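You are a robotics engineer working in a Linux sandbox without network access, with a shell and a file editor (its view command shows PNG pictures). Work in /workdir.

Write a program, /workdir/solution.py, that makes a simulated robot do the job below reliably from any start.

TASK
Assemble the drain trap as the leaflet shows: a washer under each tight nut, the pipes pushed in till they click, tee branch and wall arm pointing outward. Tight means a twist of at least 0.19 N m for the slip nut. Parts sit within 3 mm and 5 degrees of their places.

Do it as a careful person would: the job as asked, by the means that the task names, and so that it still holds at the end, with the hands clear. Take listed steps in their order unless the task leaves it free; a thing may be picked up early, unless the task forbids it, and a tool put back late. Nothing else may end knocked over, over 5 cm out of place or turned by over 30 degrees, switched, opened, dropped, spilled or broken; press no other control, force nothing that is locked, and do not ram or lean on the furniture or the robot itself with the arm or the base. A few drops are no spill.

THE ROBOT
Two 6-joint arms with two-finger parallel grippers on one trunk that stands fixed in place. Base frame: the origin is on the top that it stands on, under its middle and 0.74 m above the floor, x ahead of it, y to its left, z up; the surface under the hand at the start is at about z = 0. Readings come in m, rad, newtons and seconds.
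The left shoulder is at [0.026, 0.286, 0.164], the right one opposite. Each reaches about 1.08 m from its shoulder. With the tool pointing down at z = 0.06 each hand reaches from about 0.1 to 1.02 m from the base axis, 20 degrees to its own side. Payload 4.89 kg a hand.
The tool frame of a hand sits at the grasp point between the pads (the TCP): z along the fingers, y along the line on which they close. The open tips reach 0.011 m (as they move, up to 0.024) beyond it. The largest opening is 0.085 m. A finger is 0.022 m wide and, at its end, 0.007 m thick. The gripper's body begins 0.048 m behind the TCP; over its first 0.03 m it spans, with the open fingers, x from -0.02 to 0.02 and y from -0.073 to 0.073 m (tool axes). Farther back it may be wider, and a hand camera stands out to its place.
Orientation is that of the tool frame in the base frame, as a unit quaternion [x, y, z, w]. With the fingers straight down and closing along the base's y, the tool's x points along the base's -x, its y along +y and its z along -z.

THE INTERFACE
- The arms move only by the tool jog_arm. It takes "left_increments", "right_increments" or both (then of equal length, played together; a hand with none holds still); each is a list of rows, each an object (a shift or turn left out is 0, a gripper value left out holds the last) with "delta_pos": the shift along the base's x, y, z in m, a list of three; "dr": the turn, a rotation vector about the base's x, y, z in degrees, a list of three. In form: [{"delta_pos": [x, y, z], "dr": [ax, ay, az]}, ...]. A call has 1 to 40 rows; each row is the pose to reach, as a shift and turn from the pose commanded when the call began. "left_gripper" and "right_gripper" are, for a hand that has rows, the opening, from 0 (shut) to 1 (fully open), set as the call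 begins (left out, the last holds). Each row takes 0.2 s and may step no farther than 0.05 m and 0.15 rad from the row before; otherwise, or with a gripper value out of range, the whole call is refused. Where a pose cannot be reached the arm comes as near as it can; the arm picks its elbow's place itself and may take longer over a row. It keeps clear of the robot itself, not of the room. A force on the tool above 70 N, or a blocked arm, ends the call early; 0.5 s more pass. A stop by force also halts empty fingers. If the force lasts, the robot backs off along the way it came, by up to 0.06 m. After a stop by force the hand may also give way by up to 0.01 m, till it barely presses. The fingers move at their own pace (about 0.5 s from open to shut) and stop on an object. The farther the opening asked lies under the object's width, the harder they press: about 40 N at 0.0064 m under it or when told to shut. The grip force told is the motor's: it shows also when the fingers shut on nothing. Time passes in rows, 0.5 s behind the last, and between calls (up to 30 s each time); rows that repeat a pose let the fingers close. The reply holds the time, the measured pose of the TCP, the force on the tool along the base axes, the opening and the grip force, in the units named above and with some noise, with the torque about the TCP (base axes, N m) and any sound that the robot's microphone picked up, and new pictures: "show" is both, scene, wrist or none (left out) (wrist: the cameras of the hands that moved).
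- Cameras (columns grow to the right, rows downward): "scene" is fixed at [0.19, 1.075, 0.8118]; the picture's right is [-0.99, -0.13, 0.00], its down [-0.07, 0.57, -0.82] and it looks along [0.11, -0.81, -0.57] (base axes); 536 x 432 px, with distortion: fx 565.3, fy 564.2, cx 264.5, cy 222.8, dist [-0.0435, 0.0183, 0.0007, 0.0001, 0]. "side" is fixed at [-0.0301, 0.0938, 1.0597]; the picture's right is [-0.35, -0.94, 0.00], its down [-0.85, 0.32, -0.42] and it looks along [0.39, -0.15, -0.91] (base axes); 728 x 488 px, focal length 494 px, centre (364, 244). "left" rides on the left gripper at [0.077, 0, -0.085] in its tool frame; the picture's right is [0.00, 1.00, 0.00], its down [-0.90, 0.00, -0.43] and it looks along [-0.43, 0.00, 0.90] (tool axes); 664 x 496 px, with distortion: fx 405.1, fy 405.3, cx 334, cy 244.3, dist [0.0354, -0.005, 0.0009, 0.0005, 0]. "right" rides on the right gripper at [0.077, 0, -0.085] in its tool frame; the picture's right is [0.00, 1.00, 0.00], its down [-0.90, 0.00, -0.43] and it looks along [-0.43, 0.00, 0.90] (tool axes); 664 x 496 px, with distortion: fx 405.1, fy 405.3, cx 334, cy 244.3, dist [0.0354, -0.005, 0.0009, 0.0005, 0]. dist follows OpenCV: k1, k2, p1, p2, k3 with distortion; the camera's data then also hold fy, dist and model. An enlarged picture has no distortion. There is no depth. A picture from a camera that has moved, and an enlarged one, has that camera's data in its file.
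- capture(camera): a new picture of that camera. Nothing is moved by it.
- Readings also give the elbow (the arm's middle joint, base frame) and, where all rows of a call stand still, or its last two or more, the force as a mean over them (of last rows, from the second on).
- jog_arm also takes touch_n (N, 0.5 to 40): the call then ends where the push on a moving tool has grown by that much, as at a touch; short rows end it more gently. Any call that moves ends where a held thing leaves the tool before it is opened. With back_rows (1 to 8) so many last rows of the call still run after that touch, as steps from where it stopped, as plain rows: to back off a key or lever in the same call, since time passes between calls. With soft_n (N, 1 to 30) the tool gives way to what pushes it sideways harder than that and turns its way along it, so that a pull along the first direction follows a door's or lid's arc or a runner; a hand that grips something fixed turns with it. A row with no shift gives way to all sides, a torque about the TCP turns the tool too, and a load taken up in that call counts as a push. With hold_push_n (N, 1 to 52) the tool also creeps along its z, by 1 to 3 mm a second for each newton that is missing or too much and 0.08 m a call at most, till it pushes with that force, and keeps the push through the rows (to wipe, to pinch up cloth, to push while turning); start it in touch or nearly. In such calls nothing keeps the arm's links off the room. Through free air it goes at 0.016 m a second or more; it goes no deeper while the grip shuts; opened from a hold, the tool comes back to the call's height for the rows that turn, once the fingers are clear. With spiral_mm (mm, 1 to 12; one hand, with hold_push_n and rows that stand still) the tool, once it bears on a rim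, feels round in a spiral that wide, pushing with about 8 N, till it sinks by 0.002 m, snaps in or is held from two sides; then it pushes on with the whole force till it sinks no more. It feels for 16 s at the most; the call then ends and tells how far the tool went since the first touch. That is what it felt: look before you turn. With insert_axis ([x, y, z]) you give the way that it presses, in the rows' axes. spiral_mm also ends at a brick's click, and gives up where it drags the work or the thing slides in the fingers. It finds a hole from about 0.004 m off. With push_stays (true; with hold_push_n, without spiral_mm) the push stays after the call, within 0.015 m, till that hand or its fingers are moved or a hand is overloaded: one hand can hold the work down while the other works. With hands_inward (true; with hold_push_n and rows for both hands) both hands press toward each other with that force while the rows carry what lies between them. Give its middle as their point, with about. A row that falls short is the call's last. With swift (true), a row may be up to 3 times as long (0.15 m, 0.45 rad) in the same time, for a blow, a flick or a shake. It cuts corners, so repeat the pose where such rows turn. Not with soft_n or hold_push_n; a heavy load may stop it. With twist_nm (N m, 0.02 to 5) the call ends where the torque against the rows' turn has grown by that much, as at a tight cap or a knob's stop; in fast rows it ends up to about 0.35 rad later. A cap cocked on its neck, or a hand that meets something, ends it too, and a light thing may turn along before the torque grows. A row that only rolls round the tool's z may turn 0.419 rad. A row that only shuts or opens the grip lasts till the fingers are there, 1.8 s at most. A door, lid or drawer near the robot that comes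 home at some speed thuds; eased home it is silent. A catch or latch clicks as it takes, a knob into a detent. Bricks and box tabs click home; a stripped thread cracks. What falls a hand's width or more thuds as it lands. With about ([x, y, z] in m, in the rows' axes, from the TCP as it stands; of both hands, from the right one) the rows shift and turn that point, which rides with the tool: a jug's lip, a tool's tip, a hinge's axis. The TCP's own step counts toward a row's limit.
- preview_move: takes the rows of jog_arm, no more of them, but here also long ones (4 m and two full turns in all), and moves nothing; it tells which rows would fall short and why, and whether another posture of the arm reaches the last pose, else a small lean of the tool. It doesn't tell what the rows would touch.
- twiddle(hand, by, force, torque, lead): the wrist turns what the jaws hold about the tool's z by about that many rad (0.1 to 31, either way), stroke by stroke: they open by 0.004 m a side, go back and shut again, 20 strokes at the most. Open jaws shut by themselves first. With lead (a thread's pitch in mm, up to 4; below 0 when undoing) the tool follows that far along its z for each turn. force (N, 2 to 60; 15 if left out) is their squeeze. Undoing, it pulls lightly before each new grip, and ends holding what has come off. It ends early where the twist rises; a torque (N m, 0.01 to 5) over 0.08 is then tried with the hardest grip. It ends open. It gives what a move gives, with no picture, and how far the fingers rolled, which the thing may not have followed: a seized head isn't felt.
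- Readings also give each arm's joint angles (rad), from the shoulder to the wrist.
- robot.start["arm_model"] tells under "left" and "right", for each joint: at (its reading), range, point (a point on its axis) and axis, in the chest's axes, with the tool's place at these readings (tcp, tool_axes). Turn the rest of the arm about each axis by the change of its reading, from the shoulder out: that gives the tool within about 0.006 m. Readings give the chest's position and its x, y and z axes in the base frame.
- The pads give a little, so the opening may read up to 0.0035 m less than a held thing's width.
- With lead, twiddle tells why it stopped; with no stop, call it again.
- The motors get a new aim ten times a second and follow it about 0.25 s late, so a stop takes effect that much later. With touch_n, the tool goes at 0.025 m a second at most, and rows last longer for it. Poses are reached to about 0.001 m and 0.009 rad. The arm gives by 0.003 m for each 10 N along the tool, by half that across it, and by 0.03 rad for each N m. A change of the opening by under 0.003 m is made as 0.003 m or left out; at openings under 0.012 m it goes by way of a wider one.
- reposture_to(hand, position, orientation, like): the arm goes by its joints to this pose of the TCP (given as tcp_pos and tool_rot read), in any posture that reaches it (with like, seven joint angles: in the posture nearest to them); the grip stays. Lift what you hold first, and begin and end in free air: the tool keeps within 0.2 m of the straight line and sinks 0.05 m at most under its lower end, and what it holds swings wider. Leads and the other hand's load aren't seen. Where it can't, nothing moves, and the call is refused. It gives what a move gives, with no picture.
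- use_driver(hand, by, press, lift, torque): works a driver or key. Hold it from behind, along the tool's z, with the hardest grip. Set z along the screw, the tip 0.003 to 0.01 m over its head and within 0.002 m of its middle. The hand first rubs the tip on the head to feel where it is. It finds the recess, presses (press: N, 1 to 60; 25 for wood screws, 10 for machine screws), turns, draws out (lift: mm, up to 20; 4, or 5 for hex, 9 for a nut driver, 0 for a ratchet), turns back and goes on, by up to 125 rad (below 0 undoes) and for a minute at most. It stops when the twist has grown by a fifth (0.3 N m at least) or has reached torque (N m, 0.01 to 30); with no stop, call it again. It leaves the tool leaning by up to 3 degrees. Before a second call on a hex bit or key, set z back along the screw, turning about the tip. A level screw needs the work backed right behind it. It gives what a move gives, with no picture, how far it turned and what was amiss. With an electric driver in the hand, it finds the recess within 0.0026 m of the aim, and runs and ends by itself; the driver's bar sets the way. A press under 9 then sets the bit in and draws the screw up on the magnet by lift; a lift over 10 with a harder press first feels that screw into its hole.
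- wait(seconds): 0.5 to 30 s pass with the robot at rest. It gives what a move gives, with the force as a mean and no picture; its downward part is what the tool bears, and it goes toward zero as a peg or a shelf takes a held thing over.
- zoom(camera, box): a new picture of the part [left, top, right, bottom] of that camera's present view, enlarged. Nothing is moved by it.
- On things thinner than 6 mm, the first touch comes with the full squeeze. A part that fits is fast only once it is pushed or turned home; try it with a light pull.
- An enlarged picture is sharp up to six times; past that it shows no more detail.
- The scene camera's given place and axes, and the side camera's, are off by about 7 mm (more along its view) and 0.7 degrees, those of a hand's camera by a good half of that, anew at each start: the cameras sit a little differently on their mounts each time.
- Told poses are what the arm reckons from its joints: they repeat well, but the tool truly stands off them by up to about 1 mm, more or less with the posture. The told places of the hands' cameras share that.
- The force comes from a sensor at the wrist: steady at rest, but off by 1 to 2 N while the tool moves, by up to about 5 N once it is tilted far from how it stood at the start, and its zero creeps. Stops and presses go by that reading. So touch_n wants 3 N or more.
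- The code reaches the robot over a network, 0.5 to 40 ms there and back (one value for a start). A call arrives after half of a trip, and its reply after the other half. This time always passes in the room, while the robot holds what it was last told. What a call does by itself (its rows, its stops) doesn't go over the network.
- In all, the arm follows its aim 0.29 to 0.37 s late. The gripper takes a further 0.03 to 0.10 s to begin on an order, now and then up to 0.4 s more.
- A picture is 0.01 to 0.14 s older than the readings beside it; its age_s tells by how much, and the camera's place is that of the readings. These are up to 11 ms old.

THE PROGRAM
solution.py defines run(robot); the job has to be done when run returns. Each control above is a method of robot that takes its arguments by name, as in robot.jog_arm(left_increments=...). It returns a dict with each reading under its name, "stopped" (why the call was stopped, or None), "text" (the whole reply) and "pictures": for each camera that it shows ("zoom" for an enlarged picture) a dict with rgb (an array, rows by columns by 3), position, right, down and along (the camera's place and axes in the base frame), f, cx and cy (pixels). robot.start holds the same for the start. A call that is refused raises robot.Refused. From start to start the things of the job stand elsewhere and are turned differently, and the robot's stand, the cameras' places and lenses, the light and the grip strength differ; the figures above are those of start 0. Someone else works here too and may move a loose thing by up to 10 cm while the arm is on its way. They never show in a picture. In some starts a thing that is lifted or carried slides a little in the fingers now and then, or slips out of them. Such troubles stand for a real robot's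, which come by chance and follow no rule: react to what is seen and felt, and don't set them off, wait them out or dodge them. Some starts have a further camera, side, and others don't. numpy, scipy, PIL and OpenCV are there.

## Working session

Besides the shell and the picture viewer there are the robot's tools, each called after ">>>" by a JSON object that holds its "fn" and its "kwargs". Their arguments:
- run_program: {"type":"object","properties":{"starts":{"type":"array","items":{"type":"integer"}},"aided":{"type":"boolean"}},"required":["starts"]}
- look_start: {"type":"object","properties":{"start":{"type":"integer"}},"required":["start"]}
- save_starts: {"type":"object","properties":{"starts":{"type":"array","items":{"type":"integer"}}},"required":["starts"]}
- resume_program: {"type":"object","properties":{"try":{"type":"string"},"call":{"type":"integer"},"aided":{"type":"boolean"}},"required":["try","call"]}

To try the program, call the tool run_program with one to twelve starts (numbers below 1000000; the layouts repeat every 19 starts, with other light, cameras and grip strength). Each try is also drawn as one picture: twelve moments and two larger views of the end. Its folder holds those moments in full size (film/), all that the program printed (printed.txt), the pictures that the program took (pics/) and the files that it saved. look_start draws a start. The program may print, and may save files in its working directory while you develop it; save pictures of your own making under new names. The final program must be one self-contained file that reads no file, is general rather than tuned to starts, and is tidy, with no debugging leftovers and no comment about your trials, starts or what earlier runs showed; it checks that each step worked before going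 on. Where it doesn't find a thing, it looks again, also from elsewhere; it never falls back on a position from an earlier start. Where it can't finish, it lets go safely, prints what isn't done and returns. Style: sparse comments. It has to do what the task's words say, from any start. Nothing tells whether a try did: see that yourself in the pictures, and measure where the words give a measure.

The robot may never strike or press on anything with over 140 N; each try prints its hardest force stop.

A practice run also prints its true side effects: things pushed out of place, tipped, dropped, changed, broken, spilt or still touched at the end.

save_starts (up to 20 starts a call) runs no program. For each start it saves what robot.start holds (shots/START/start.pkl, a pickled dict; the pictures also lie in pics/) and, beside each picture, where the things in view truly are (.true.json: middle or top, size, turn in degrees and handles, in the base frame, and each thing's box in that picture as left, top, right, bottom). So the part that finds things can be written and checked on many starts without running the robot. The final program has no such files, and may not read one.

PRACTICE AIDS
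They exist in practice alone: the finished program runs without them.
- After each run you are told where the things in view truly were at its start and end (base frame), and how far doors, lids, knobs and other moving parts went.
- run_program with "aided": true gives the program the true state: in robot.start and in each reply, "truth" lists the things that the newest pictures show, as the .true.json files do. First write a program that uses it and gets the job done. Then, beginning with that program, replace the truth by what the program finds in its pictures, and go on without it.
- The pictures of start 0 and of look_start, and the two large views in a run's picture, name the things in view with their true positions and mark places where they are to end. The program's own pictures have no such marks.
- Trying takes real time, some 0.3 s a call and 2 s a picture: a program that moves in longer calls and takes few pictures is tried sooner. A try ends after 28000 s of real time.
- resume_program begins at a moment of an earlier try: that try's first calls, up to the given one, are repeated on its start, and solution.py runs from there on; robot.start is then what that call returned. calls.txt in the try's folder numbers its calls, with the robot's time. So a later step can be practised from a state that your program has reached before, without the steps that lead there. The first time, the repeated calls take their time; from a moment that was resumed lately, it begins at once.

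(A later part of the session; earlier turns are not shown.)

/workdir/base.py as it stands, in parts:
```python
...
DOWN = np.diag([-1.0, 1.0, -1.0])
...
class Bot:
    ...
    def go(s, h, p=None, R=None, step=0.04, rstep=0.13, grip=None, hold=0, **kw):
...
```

View /workdir/m1.png

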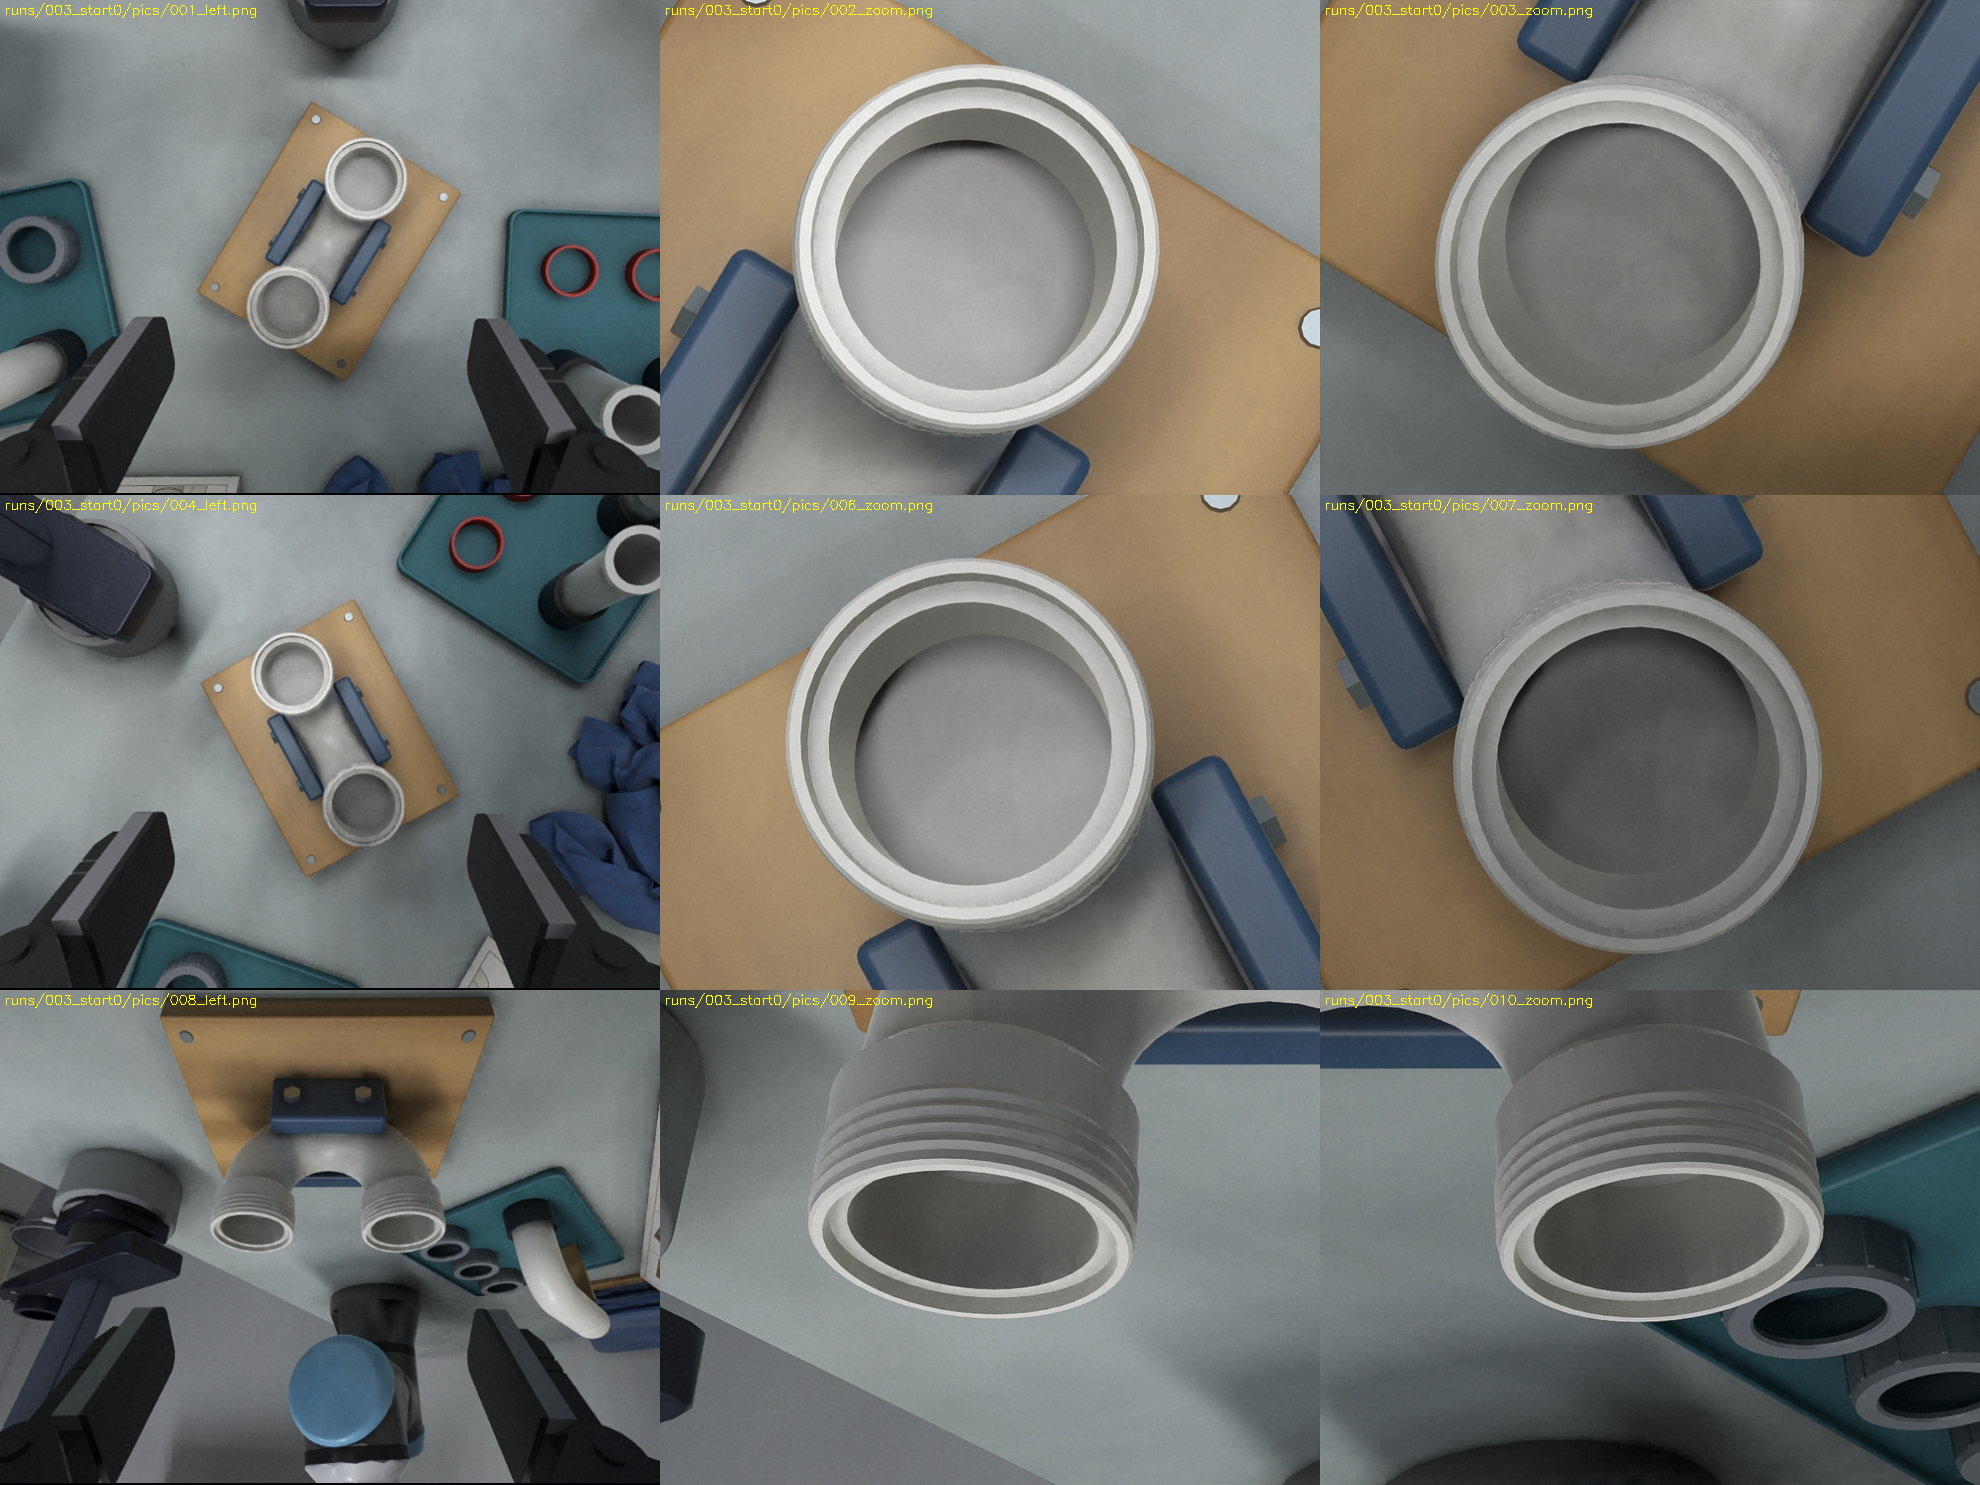

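View /workdir/m2.png

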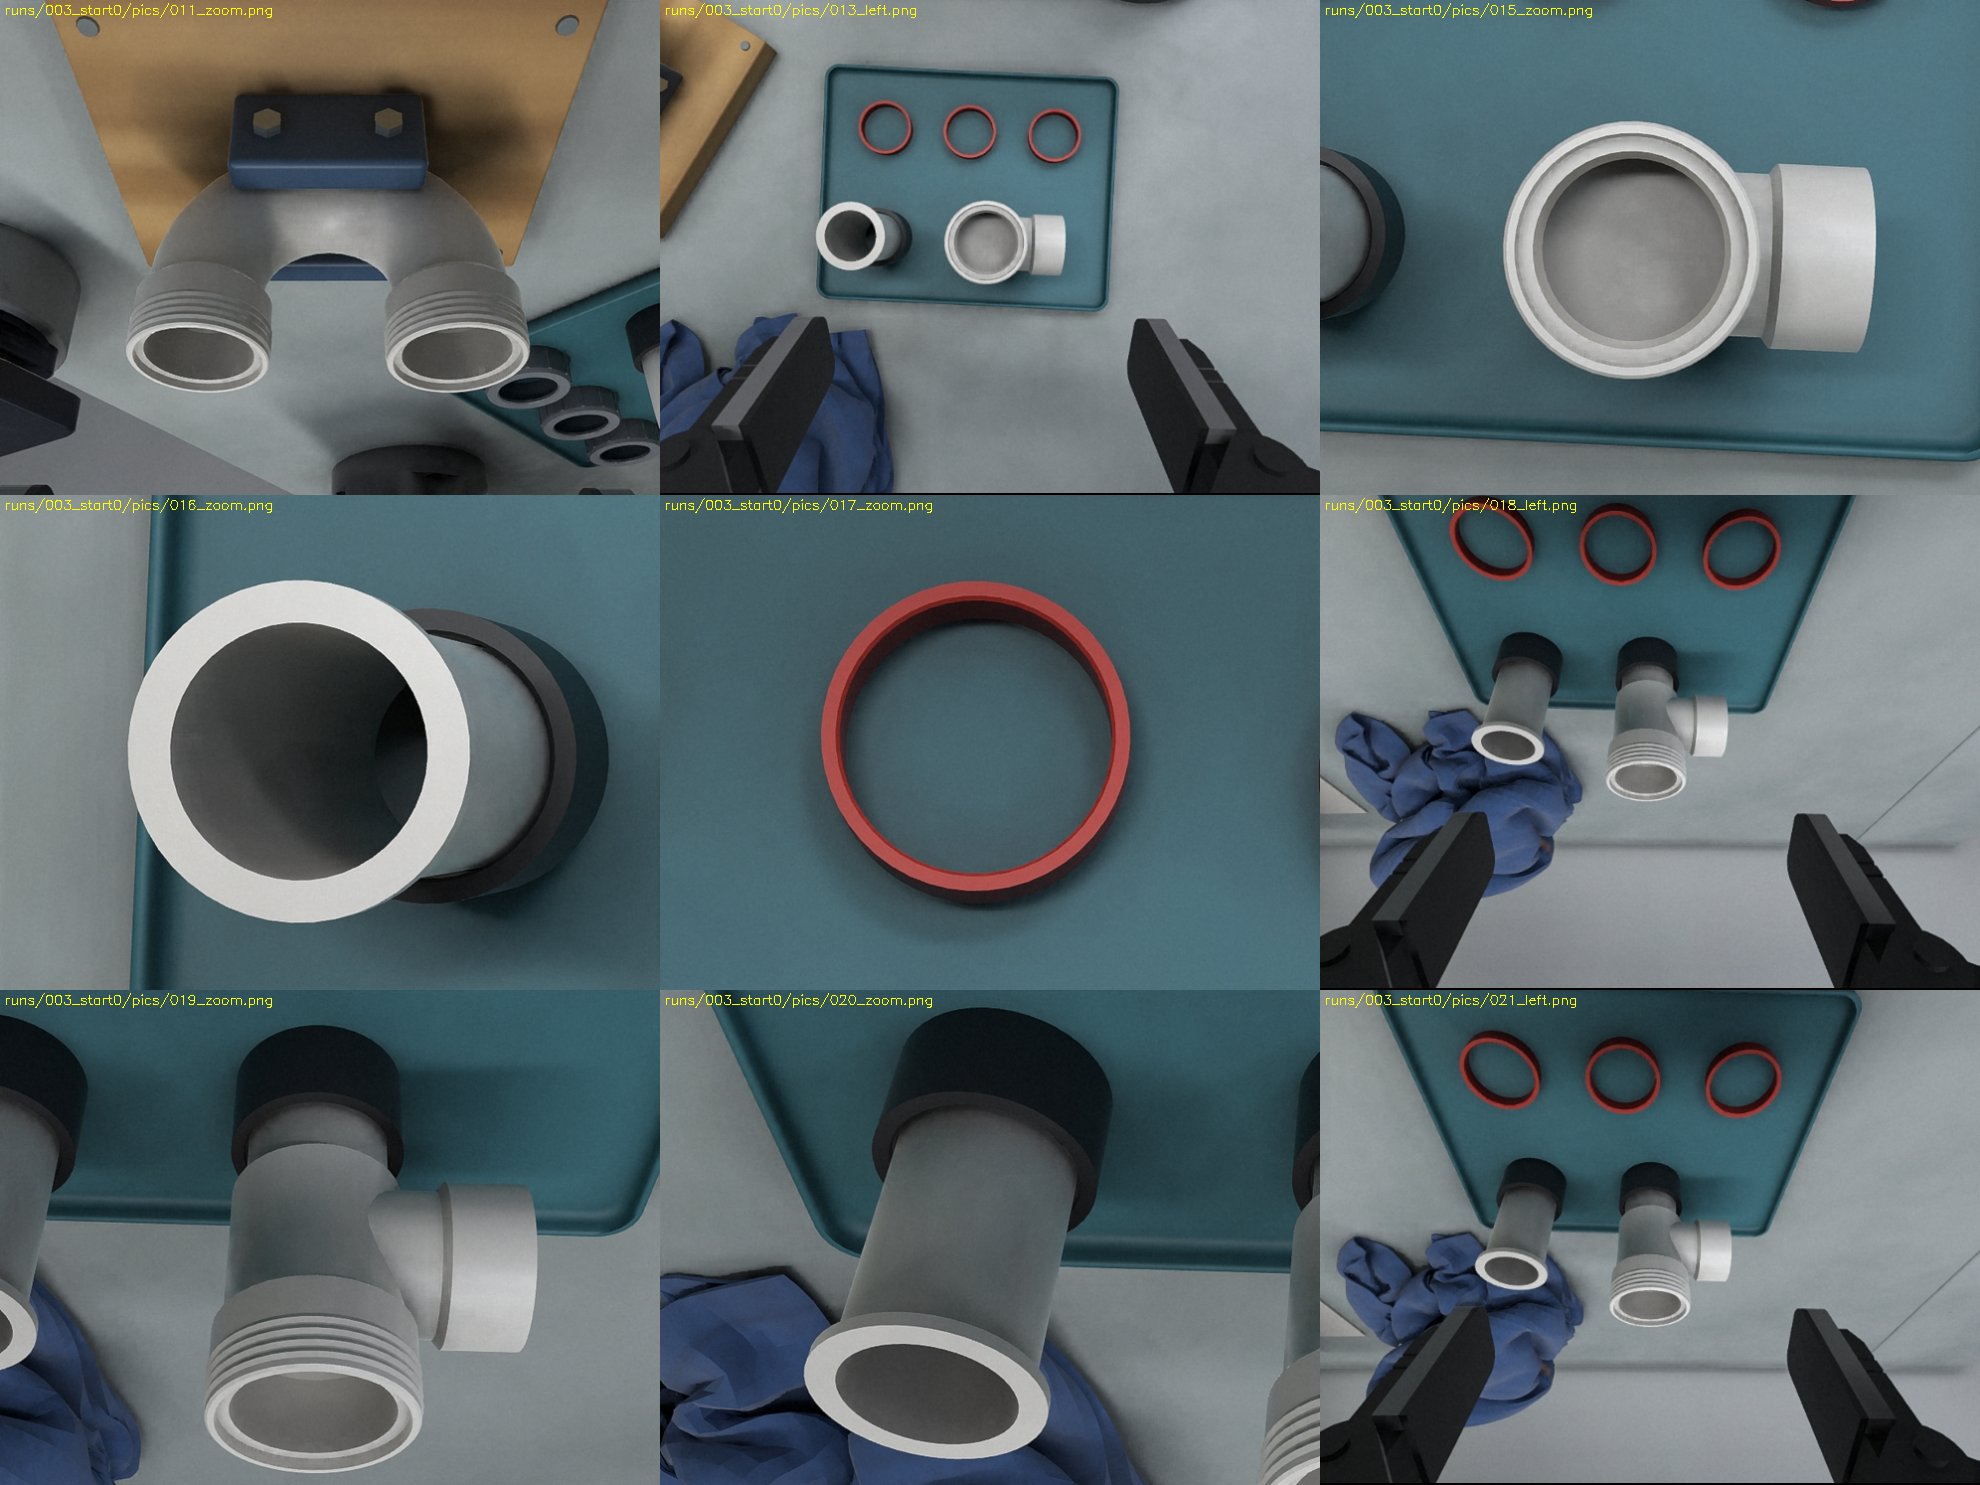

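View /workdir/m3.png

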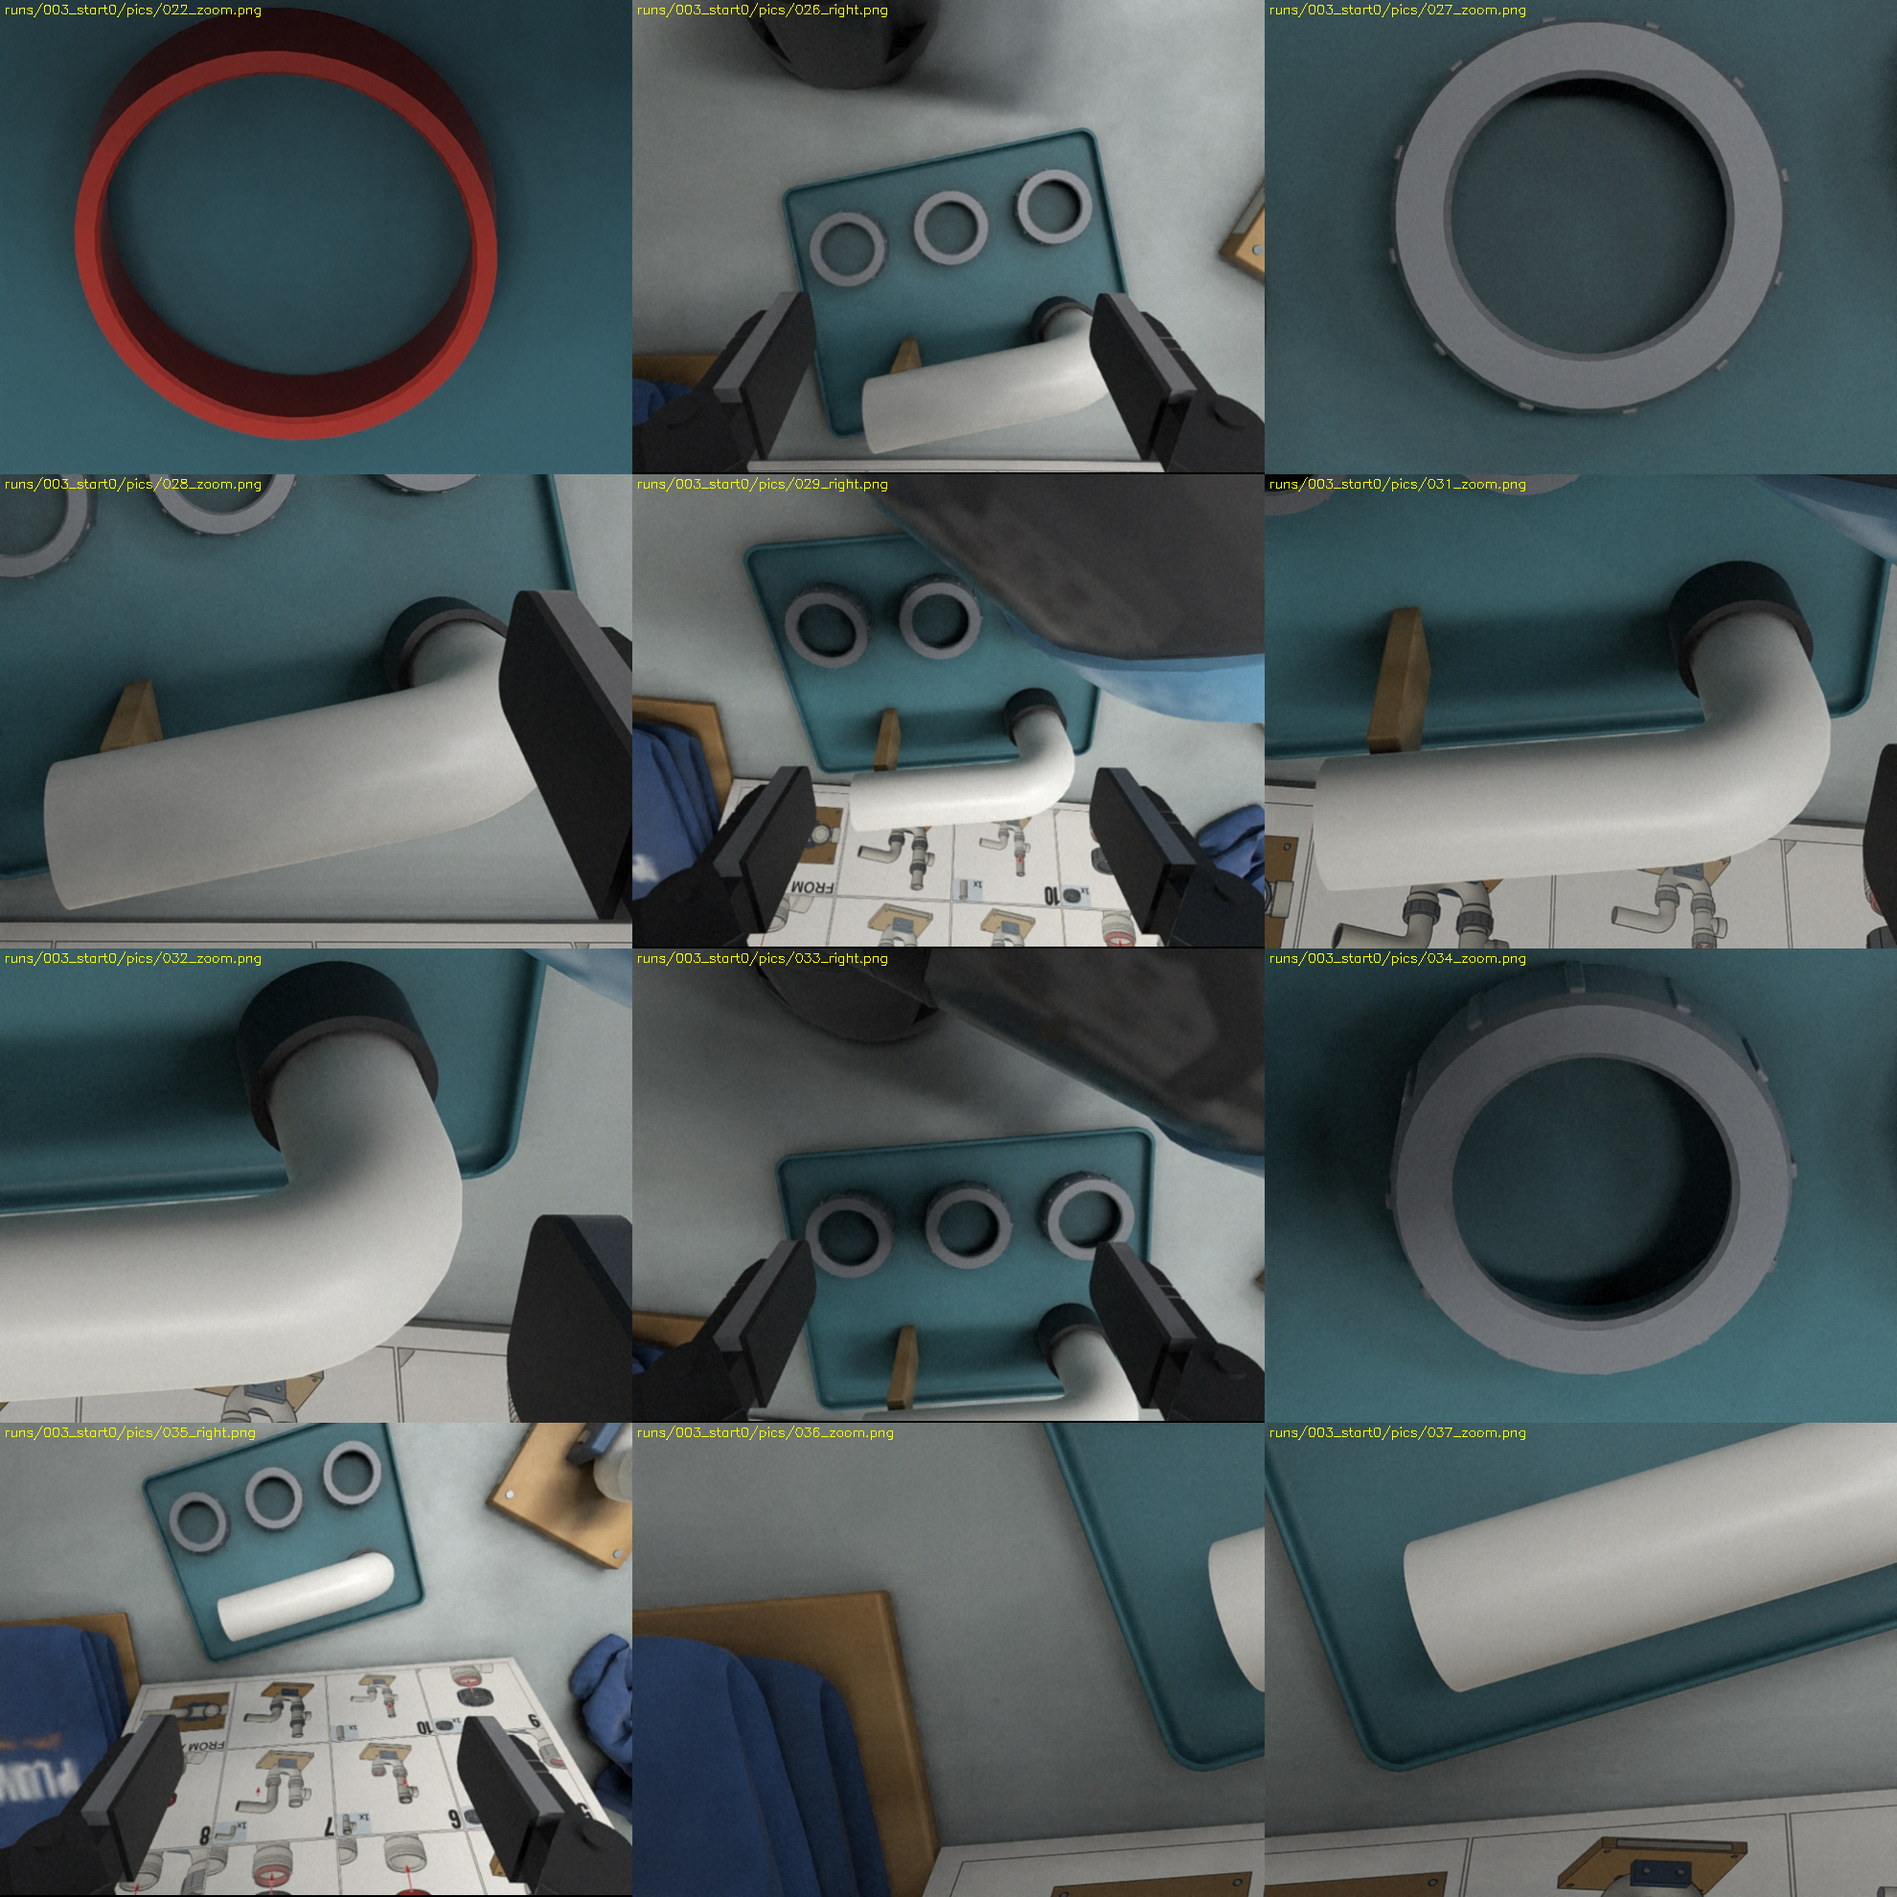

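```bash
cd /workdir; cat > e3.py <<'E'
def run(robot):
    b = Bot(robot)
    b.go('right', [0.35, -0.3, 0.35], DOWN)
    b.go('right', [0.28, -0.3, 0.25], DOWN)
    first = True
    for (x,y) in [(0.208,-0.432),(0.19,-0.42),(0.199,-0.354),(0.18,-0.35),(0.16,-0.30),(0.191,-0.275),(0.23,-0.42)]:
        for yaw in (-120,-90,-45,0,45,90,135):
            rows=[dict(delta_pos=list(map(float,np.array([x,y,z])-b.P['right'])), dr=[0,0,yaw]) for z in (0.25,0.18,0.12,0.07,0.03)]
            r = robot.preview_move(right_increments=rows)
            if first: print(r); first=False
            print(x,y,yaw, r['text'][:260].replace('\n',' | '))
E
cat base.py e3.py > solution.py
```

```text
(no output)
```

>>> {"fn": "run_program", "kwargs": {"starts": [12], "aided": true}}

```text
start 12: the program ran to its end; ended at 5 s after 51 calls; force stops 0; side effects: none; picture: runs/004_start12/film.png
truly, at the start (base frame, m): clamped trap bend middle [0.172, -0.064, 0.059], turned 61.0 degrees; slip washer middle [0.181, 0.276, 0.009], turned -91.0 degrees; slip washer middle [0.179, 0.204, 0.009], turned -91.0 degrees; slip washer middle [0.178, 0.132, 0.009], turned -91.0 degrees; slip nut middle [0.191, -0.275, 0.014], turned -84.0 degrees; slip nut middle [0.199, -0.354, 0.014], turned -84.0 degrees; baffle tee middle [0.273, 0.236, 0.059], turned -91.0 degrees; wall arm middle [0.291, -0.332, 0.059], turned -84.0 degrees; slip nut middle [0.208, -0.432, 0.014], turned -84.0 degrees; tailpiece middle [0.271, 0.132, 0.047], turned -91.0 degrees; blue work t-shirt middle [0.477, 0.049, 0.04], its own corners (two of the hem, then the upper outer ends) [[0.36, 0.059, 0.002], [0.488, 0.067, 0.002], [0.377, -0.055, 0.002], [0.404, 0.119, 0.001]], the middle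 of its top edge [0.611, 0.025, 0.005], 13% lying open; folded work t-shirt middle [0.479, -0.721, 0.037], turned -89.0 degrees; folded work t-shirt middle [0.496, -0.716, 0.017], turned -91.0 degrees; shirt board middle [0.485, -0.717, 0.004], turned -90.0 degrees; drain trap leaflet middle [0.493, -0.334, 0.133], turned -93.0 degrees; slip washer tray middle [0.227, 0.203, 0.015], turned -91.0 degrees
truly, at the end (base frame, m): clamped trap bend middle [0.172, -0.064, 0.059], turned 61.0 degrees; slip washer middle [0.181, 0.276, 0.009], turned -91.0 degrees; slip washer middle [0.179, 0.204, 0.009], turned -91.0 degrees; slip washer middle [0.178, 0.132, 0.009], turned -91.0 degrees; slip nut middle [0.191, -0.275, 0.014], turned -84.0 degrees; slip nut middle [0.199, -0.354, 0.014], turned -84.0 degrees; baffle tee middle [0.273, 0.236, 0.059], turned -91.0 degrees; wall arm middle [0.291, -0.332, 0.059], turned -84.0 degrees; slip nut middle [0.208, -0.432, 0.014], turned -84.0 degrees; tailpiece middle [0.271, 0.132, 0.047], turned -91.0 degrees; blue work t-shirt middle [0.477, 0.049, 0.04], its own corners (two of the hem, then the upper outer ends) [[0.36, 0.059, 0.002], [0.488, 0.067, 0.002], [0.377, -0.055, 0.002], [0.404, 0.119, 0.001]], the middle of its top edge [0.611, 0.025, 0.005], 13% lying open; slip nut tray middle [0.243, -0.349, 0.038], turned -84.0 degrees; drain trap leaflet middle [0.493, -0.334, 0.133], turned -93.0 degrees; slip washer tray middle [0.227, 0.203, 0.015], turned -91.0 degrees
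ad about the base axes)
0.191 -0.275 45 right hand would fall short: row 4, 5 (row 4: the arm would meet the robot's body; short by 0.034 m and 0.0 rad; another posture of the arm reaches the last pose)
0.191 -0.275 90 right hand would fall short: row 2, 3, 4, 5 (row 2: the arm would meet the robot's body; short by 0.007 m and 0.0 rad; no clear posture reaches the last pose from here; it does with the tool turned by [-0.192, -0.192, 0.0] rad about the base axes)
0.191 -0.275 135 right hand would fall short: row 3, 4, 5 (row 3: the arm would meet the robot's body; short by 0.016 m and 0.0 rad; another posture of the arm reaches the last pose)
0.23 -0.42 -120 right hand would fall short: row 1, 2, 3, 4, 5 (row 1: the arm would meet the robot's body; short by 0.029 m and 0.471 rad; no clear posture reaches the last pose from here; it does with the tool turned by [0.262, 0.454, 0.0] rad about the base axes)
0.23 -0.42 -90 right hand would fall short: row 1, 2, 3, 4, 5 (row 1: the arm would meet the robot's body; short by 0.03 m and 0.349 rad; no clear posture reaches the last pose from here; it does with the tool turned by [0.0, 0.524, 0.0] rad about the base axes)
0.23 -0.42 -45 right hand would fall short: row 1, 2, 3, 4, 5 (row 1: the arm would meet the robot's body; short by 0.03 m and 0.192 rad; no clear posture reaches the last pose from here; it does with the tool turned by [-0.367, 0.367, 0.0] rad about the base axes)
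0.23 -0.42 0 right hand would fall short: row 1, 2, 3, 4, 5 (row 1: the arm would meet the robot's body; short by 0.03 m and 0.0 rad; no clear posture reaches the last pose from here; it does with the tool turned by [-0.524, 0.0, 0.0] rad about the base axes)
0.23 -0.42 45 right hand would fall short: row 1, 2, 3, 4, 5 (row 1: the arm would meet the robot's body; short by 0.03 m and 0.192 rad; no clear posture reaches the last pose from here; it does with the tool turned by [-0.262, 0.0, 0.0] rad about the base axes)
0.23 -0.42 90 right hand would fall short: row 1, 2, 3, 4, 5 (row 1: the arm would meet the robot's body; short by 0.029 m and 0.349 rad; no clear posture reaches the last pose from here; it does with the tool turned by [-0.367, 0.367, 0.0] rad about the base axes)
0.23 -0.42 135 right hand would fall short: row 1, 2, 3, 4, 5 (row 1: the arm would meet the robot's body; short by 0.029 m and 0.524 rad; no clear posture reaches the last pose from here; it does with the tool turned by [-0.262, 0.0, 0.0] rad about the base axes)
```

```bash
cd /workdir; sed -e 's/right hand would fall short//; s/the arm would meet the robot.s body/body/; s/no clear posture reaches the last pose from here/NOPOST/; s/rad about the base axes//;s/another posture of the arm reaches the last pose/OTHER/' runs/004_start12/printed.txt | cut -c1-330 | head -44
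```

```text
{'stopped': None, 'text': ": row 1, 2, 3, 4, 5 (row 1: body; short by 0.053 m and 0.733 rad; NOPOST)", 'right hand would fall short': "row 1, 2, 3, 4, 5 (row 1: the arm would meet the robot's body; short by 0.053 m and 0.733 rad; no clear posture reaches the last pose from here)", 'truth': [{'name': 'clamped trap bend', 'centre'
0.208 -0.432 -120 : row 1, 2, 3, 4, 5 (row 1: body; short by 0.053 m and 0.733 rad; NOPOST)
0.208 -0.432 -90 : row 1, 2, 3, 4, 5 (row 1: body; short by 0.053 m and 0.559 rad; NOPOST)
0.208 -0.432 -45 : row 1, 2, 3, 4, 5 (row 1: body; short by 0.053 m and 0.279 rad; NOPOST; it does with the tool turned by [0.0, 0.524, 0.0] )
0.208 -0.432 0 : row 1, 2, 3, 4, 5 (row 1: body; short by 0.053 m and 0.0 rad; NOPOST; it does with the tool turned by [0.0, 0.524, 0.0] )
0.208 -0.432 45 : row 1, 2, 3, 4, 5 (row 1: body; short by 0.052 m and 0.279 rad; NOPOST; it does with the tool turned by [0.0, 0.524, 0.0] )
0.208 -0.432 90 : row 1, 2, 3, 4, 5 (row 1: body; short by 0.052 m and 0.559 rad; NOPOST)
0.208 -0.432 135 : row 1, 2, 3, 4, 5 (row 1: body; short by 0.052 m and 0.82 rad; NOPOST; it does with the tool turned by [-0.192, 0.192, 0.0] )
0.19 -0.42 -120 : row 1, 2, 3, 4, 5 (row 1: body; short by 0.054 m and 0.75 rad; NOPOST)
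0.19 -0.42 -90 : row 1, 2, 3, 4, 5 (row 1: body; short by 0.054 m and 0.576 rad; NOPOST)
0.19 -0.42 -45 : row 1, 2, 3, 4, 5 (row 1: body; short by 0.054 m and 0.279 rad; NOPOST)
0.19 -0.42 0 : row 1, 2, 3, 4, 5 (row 1: body; short by 0.054 m and 0.0 rad; NOPOST; it does with the tool turned by [0.0, 0.524, 0.0] )
0.19 -0.42 45 : row 1, 2, 3, 4, 5 (row 1: body; short by 0.053 m and 0.279 rad; NOPOST)
0.19 -0.42 90 : row 1, 2, 3, 4, 5 (row 1: body; short by 0.053 m and 0.576 rad; NOPOST)
0.19 -0.42 135 : row 1, 2, 3, 4, 5 (row 1: body; short by 0.053 m and 0.838 rad; NOPOST)
0.199 -0.354 -120 : row 1, 2, 3, 4, 5 (row 1: body; short by 0.006 m and 0.122 rad; NOPOST; it does with the tool turned by [-0.506, -0.14, 0.0] )
0.199 -0.354 -90 : row 2, 3, 4, 5 (row 2: body; short by 0.07 m and 0.0 rad; NOPOST; it does with the tool turned by [0.0, 0.524, 0.0] )
0.199 -0.354 -45 : row 2, 3, 4, 5 (row 2: body; short by 0.045 m and 0.0 rad; NOPOST; it does with the tool turned by [-0.367, 0.367, 0.0] )
0.199 -0.354 0 : row 2, 3, 4, 5 (row 2: body; short by 0.064 m and 0.0 rad; NOPOST; it does with the tool turned by [-0.367, 0.367, 0.0] )
0.199 -0.354 45 : row 1, 2, 3, 4, 5 (row 1: body; short by 0.006 m and 0.052 rad; NOPOST; it does with the tool turned by [-0.367, 0.367, 0.0] )
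0.199 -0.354 90 : row 2, 3, 4, 5 (row 2: body; short by 0.07 m and 0.0 rad; NOPOST; it does with the tool turned by [-0.367, 0.367, 0.0] )
0.199 -0.354 135 : row 2, 3, 4, 5 (row 2: body; short by 0.044 m and 0.0 rad; NOPOST; it does with the tool turned by [-0.262, 0.0, 0.0] )
0.18 -0.35 -120 : row 1, 2, 3, 4, 5 (row 1: body; short by 0.02 m and 0.384 rad; NOPOST; it does with the tool turned by [-0.506, -0.14, 0.0] )
0.18 -0.35 -90 : row 1, 2, 3, 4, 5 (row 1: body; short by 0.011 m and 0.157 rad; NOPOST)
0.18 -0.35 -45 : row 1, 2, 3, 4, 5 (row 1: body; short by 0.005 m and 0.035 rad; NOPOST)
0.18 -0.35 0 : row 1, 2, 3, 4, 5 (row 1: body; short by 0.008 m and 0.0 rad; NOPOST)
0.18 -0.35 45 : row 1, 2, 3, 4, 5 (row 1: body; short by 0.02 m and 0.14 rad; NOPOST; it does with the tool turned by [-0.367, 0.367, 0.0] )
0.18 -0.35 90 : row 1, 2, 3, 4, 5 (row 1: body; short by 0.02 m and 0.279 rad; NOPOST)
0.18 -0.35 135 : row 1, 2, 3, 4, 5 (row 1: body; short by 0.004 m and 0.087 rad; NOPOST)
0.16 -0.3 -120 : row 1, 2, 3, 4, 5 (row 1: body; short by 0.005 m and 0.087 rad; NOPOST; it does with the tool turned by [-0.244, -0.07, 0.0] )
0.16 -0.3 -90 : row 1, 2, 3, 4, 5 (row 1: body; short by 0.005 m and 0.07 rad; NOPOST; it does with the tool turned by [-0.367, -0.367, 0.0] )
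0.16 -0.3 -45 : row 2, 3, 4, 5 (row 2: body; short by 0.061 m and 0.0 rad; NOPOST; it does with the tool turned by [-0.367, 0.367, 0.0] )
0.16 -0.3 0 : row 2, 3, 4, 5 (row 2: body; short by 0.042 m and 0.0 rad; NOPOST; it does with the tool turned by [-0.524, 0.0, 0.0] )
0.16 -0.3 45 : row 2, 3, 4, 5 (row 2: body; short by 0.07 m and 0.0 rad; NOPOST; it does with the tool turned by [-0.524, 0.0, 0.0] )
0.16 -0.3 90 : row 1, 2, 3, 4, 5 (row 1: body; short by 0.005 m and 0.052 rad; NOPOST; it does with the tool turned by [-0.524, 0.0, 0.0] )
0.16 -0.3 135 : row 2, 3, 4, 5 (row 2: body; short by 0.06 m and 0.0 rad; NOPOST; it does with the tool turned by [-0.524, 0.0, 0.0] )
0.191 -0.275 -120 : row 3, 4, 5 (row 3: body; short by 0.043 m and 0.0 rad; OTHER)
0.191 -0.275 -90 : row 2, 3, 4, 5 (row 2: body; short by 0.009 m and 0.0 rad; NOPOST; it does with the tool turned by [0.0, 0.262, 0.0] )
0.191 -0.275 -45 : row 3, 4, 5 (row 3: body; short by 0.019 m and 0.0 rad; OTHER)
0.191 -0.275 0 : row 3, 4, 5 (row 3: body; short by 0.026 m and 0.0 rad; NOPOST; it does with the tool turned by [-0.262, 0.0, 0.0] )
0.191 -0.275 45 : row 4, 5 (row 4: body; short by 0.034 m and 0.0 rad; OTHER)
0.191 -0.275 90 : row 2, 3, 4, 5 (row 2: body; short by 0.007 m and 0.0 rad; NOPOST; it does with the tool turned by [-0.192, -0.192, 0.0] )
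0.191 -0.275 135 : row 3, 4, 5 (row 3: body; short by 0.016 m and 0.0 rad; OTHER)
0.23 -0.42 -120 : row 1, 2, 3, 4, 5 (row 1: body; short by 0.029 m and 0.471 rad; NOPOST; it does with the tool turned by [0.262, 0.454, 0.0] )
```

```bash
cd /workdir; cat > kin.py <<'E'
class Chain:
    def __init__(s, start, h):
        m = start['arm_model'][h]
        s.at = np.array(m['at']); s.range = np.array(m['range'])
        o = np.array(start['chest position'])
        s.pt = np.array(m['point']) + o; s.ax = np.array(m['axis'])
        s.tcp = np.array(m['tcp']) + o; s.R0 = np.array(m['tool_axes']).T
    def fk(s, q):
        R = np.eye(3); t = np.zeros(3); pts = []; axs = []
        for i in range(7):
            pts.append(R @ s.pt[i] + t); axs.append(R @ s.ax[i])
            if i == 2: continue
            Ri = Rot.from_rotvec(s.ax[i] / np.linalg.norm(s.ax[i]) * (q[i] - s.at[i])).as_matrix()
            t = t + R @ (s.pt[i] - Ri @ s.pt[i]); R = R @ Ri
        return R @ s.tcp + t, R @ s.R0, np.array(pts), np.array(axs)
E
cat > e4.py <<'E'
def run(robot):
    b = Bot(robot)
    b.go('right', [0.36, -0.25, 0.35], DOWN)
    b.go('right', [0.36, -0.2, 0.28], DOWN)
    xs = np.arange(0.16,0.341,0.02)
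    for yaw in (0, 60, 120, -60):
        print('yaw', yaw, xs.round(2))
        for y in np.arange(-0.16,-0.481,-0.02):
            line = ''
            for x in xs:
                rows=[dict(delta_pos=list(map(float,np.array(p)-b.P['right'])), dr=[0,0,yaw]) for p in ([0.36,y,0.1],[0.36,y,0.025],[x,y,0.025],[x,y,0.06],[x,y,0.14])]
                t = robot.preview_move(right_increments=rows)['text']
                if 'fall short' not in t:
                    line += '.'*(len(xs)-len(line)); break
                line += t.split('row ')[1][0]
            print('%.2f'%y, line)
E
cat base.py kin.py e4.py > solution.py
```

```text
(no output)
```

>>> {"fn": "run_program", "kwargs": {"starts": [0], "aided": true}}

```text
start 0: the program ran to its end; ended at 7 s after 452 calls; force stops 0; side effects: none; picture: runs/005_start0/film.png
truly, at the start (base frame, m): clamped trap bend middle [0.221, -0.011, 0.059], turned -31.0 degrees; slip washer middle [0.251, 0.341, 0.009], turned -92.0 degrees; slip washer middle [0.248, 0.269, 0.009], turned -92.0 degrees; slip washer middle [0.245, 0.197, 0.009], turned -92.0 degrees; slip nut middle [0.228, -0.259, 0.014], turned -78.0 degrees; slip nut middle [0.245, -0.337, 0.014], turned -78.0 degrees; baffle tee middle [0.343, 0.299, 0.059], turned -92.0 degrees; wall arm middle [0.334, -0.306, 0.059], turned -78.0 degrees; slip nut middle [0.261, -0.414, 0.014], turned -78.0 degrees; tailpiece middle [0.338, 0.195, 0.047], turned -92.0 degrees; blue work t-shirt middle [0.527, 0.099, 0.04], its own corners (two of the hem, then the upper outer ends) [[0.41, 0.109, 0.002], [0.538, 0.117, 0.002], [0.426, -0.005, 0.002], [0.454, 0.169, 0.001]], the middle of its top edge [0.661, 0.075, 0.005], 13% lying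 open; drain trap leaflet middle [0.525, -0.3, 0.133], turned -90.0 degrees; slip washer tray middle [0.296, 0.267, 0.015], turned -92.0 degrees; folded work t-shirt middle [0.529, -0.671, 0.037], turned -89.0 degrees; folded work t-shirt middle [0.546, -0.666, 0.017], turned -91.0 degrees; shirt board middle [0.535, -0.667, 0.004], turned -90.0 degrees
truly, at the end (base frame, m): clamped trap bend middle [0.221, -0.011, 0.059], turned -31.0 degrees; slip washer middle [0.251, 0.341, 0.009], turned -92.0 degrees; slip washer middle [0.248, 0.269, 0.009], turned -92.0 degrees; slip washer middle [0.245, 0.197, 0.009], turned -92.0 degrees; slip nut middle [0.228, -0.259, 0.014], turned -78.0 degrees; slip nut middle [0.245, -0.337, 0.014], turned -78.0 degrees; baffle tee middle [0.343, 0.299, 0.059], turned -92.0 degrees; wall arm middle [0.334, -0.306, 0.059], turned -78.0 degrees; slip nut middle [0.261, -0.414, 0.014], turned -78.0 degrees; tailpiece middle [0.338, 0.195, 0.047], turned -92.0 degrees; drain trap leaflet middle [0.525, -0.3, 0.133], turned -90.0 degrees; blue work t-shirt middle [0.527, 0.099, 0.04], its own corners (two of the hem, then the upper outer ends) [[0.41, 0.109, 0.002], [0.538, 0.117, 0.002], [0.426, -0.005, 0.002], [0.454, 0.169, 0.001]], the middle of its top edge [0.661, 0.075, 0.005], 13% lying open; slip nut tray middle [0.288, -0.328, 0.038], turned -78.0 degrees; slip washer tray middle [0.296, 0.267, 0.015], turned -92.0 degrees
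yaw 0 [0.16 0.18 0.2  0.22 0.24 0.26 0.28 0.3  0.32 0.34]
-0.16 ..........
-0.18 ..........
-0.20 33........
-0.22 333.......
-0.24 3333......
-0.26 33333.....
-0.28 333333....
-0.30 333333....
-0.32 3333333...
-0.34 3333333...
-0.36 33333333..
-0.38 33333333..
-0.40 33333333..
-0.42 33333333..
-0.44 33333333..
-0.46 33333333..
-0.48 33333333..
yaw 60 [0.16 0.18 0.2  0.22 0.24 0.26 0.28 0.3  0.32 0.34]
-0.16 ..........
-0.18 ..........
-0.20 33........
-0.22 333.......
-0.24 3333......
-0.26 33333.....
-0.28 333333....
-0.30 333333....
-0.32 3333333...
-0.34 3333333...
-0.36 33333333..
-0.38 33333333..
-0.40 33333333..
-0.42 33333333..
-0.44 33333333..
-0.46 33333333..
-0.48 33333333..
yaw 120 [0.16 0.18 0.2  0.22 0.24 0.26 0.28 0.3  0.32 0.34]
-0.16 ..........
-0.18 ..........
-0.20 3.........
-0.22 333.......
-0.24 3333......
-0.26 33333.....
-0.28 333333....
-0.30 333333....
-0.32 3333333...
-0.34 3333333...
-0.36 33333333..
-0.38 33333333..
-0.40 33333333..
-0.42 33333333..
-0.44 33333333..
-0.46 33333333..
-0.48 33333333..
yaw -60 [0.16 0.18 0.2  0.22 0.24 0.26 0.28 0.3  0.32 0.34]
-0.16 ..........
-0.18 ..........
-0.20 3.........
-0.22 333.......
-0.24 3333......
-0.26 33333.....
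-0.28 333333....
-0.30 333333....
-0.32 3333333...
-0.34 3333333...
-0.36 33333333..
-0.38 33333333..
-0.40 33333333..
-0.42 33333333..
-0.44 33333333..
-0.46 33333333..
-0.48 33333333..
```

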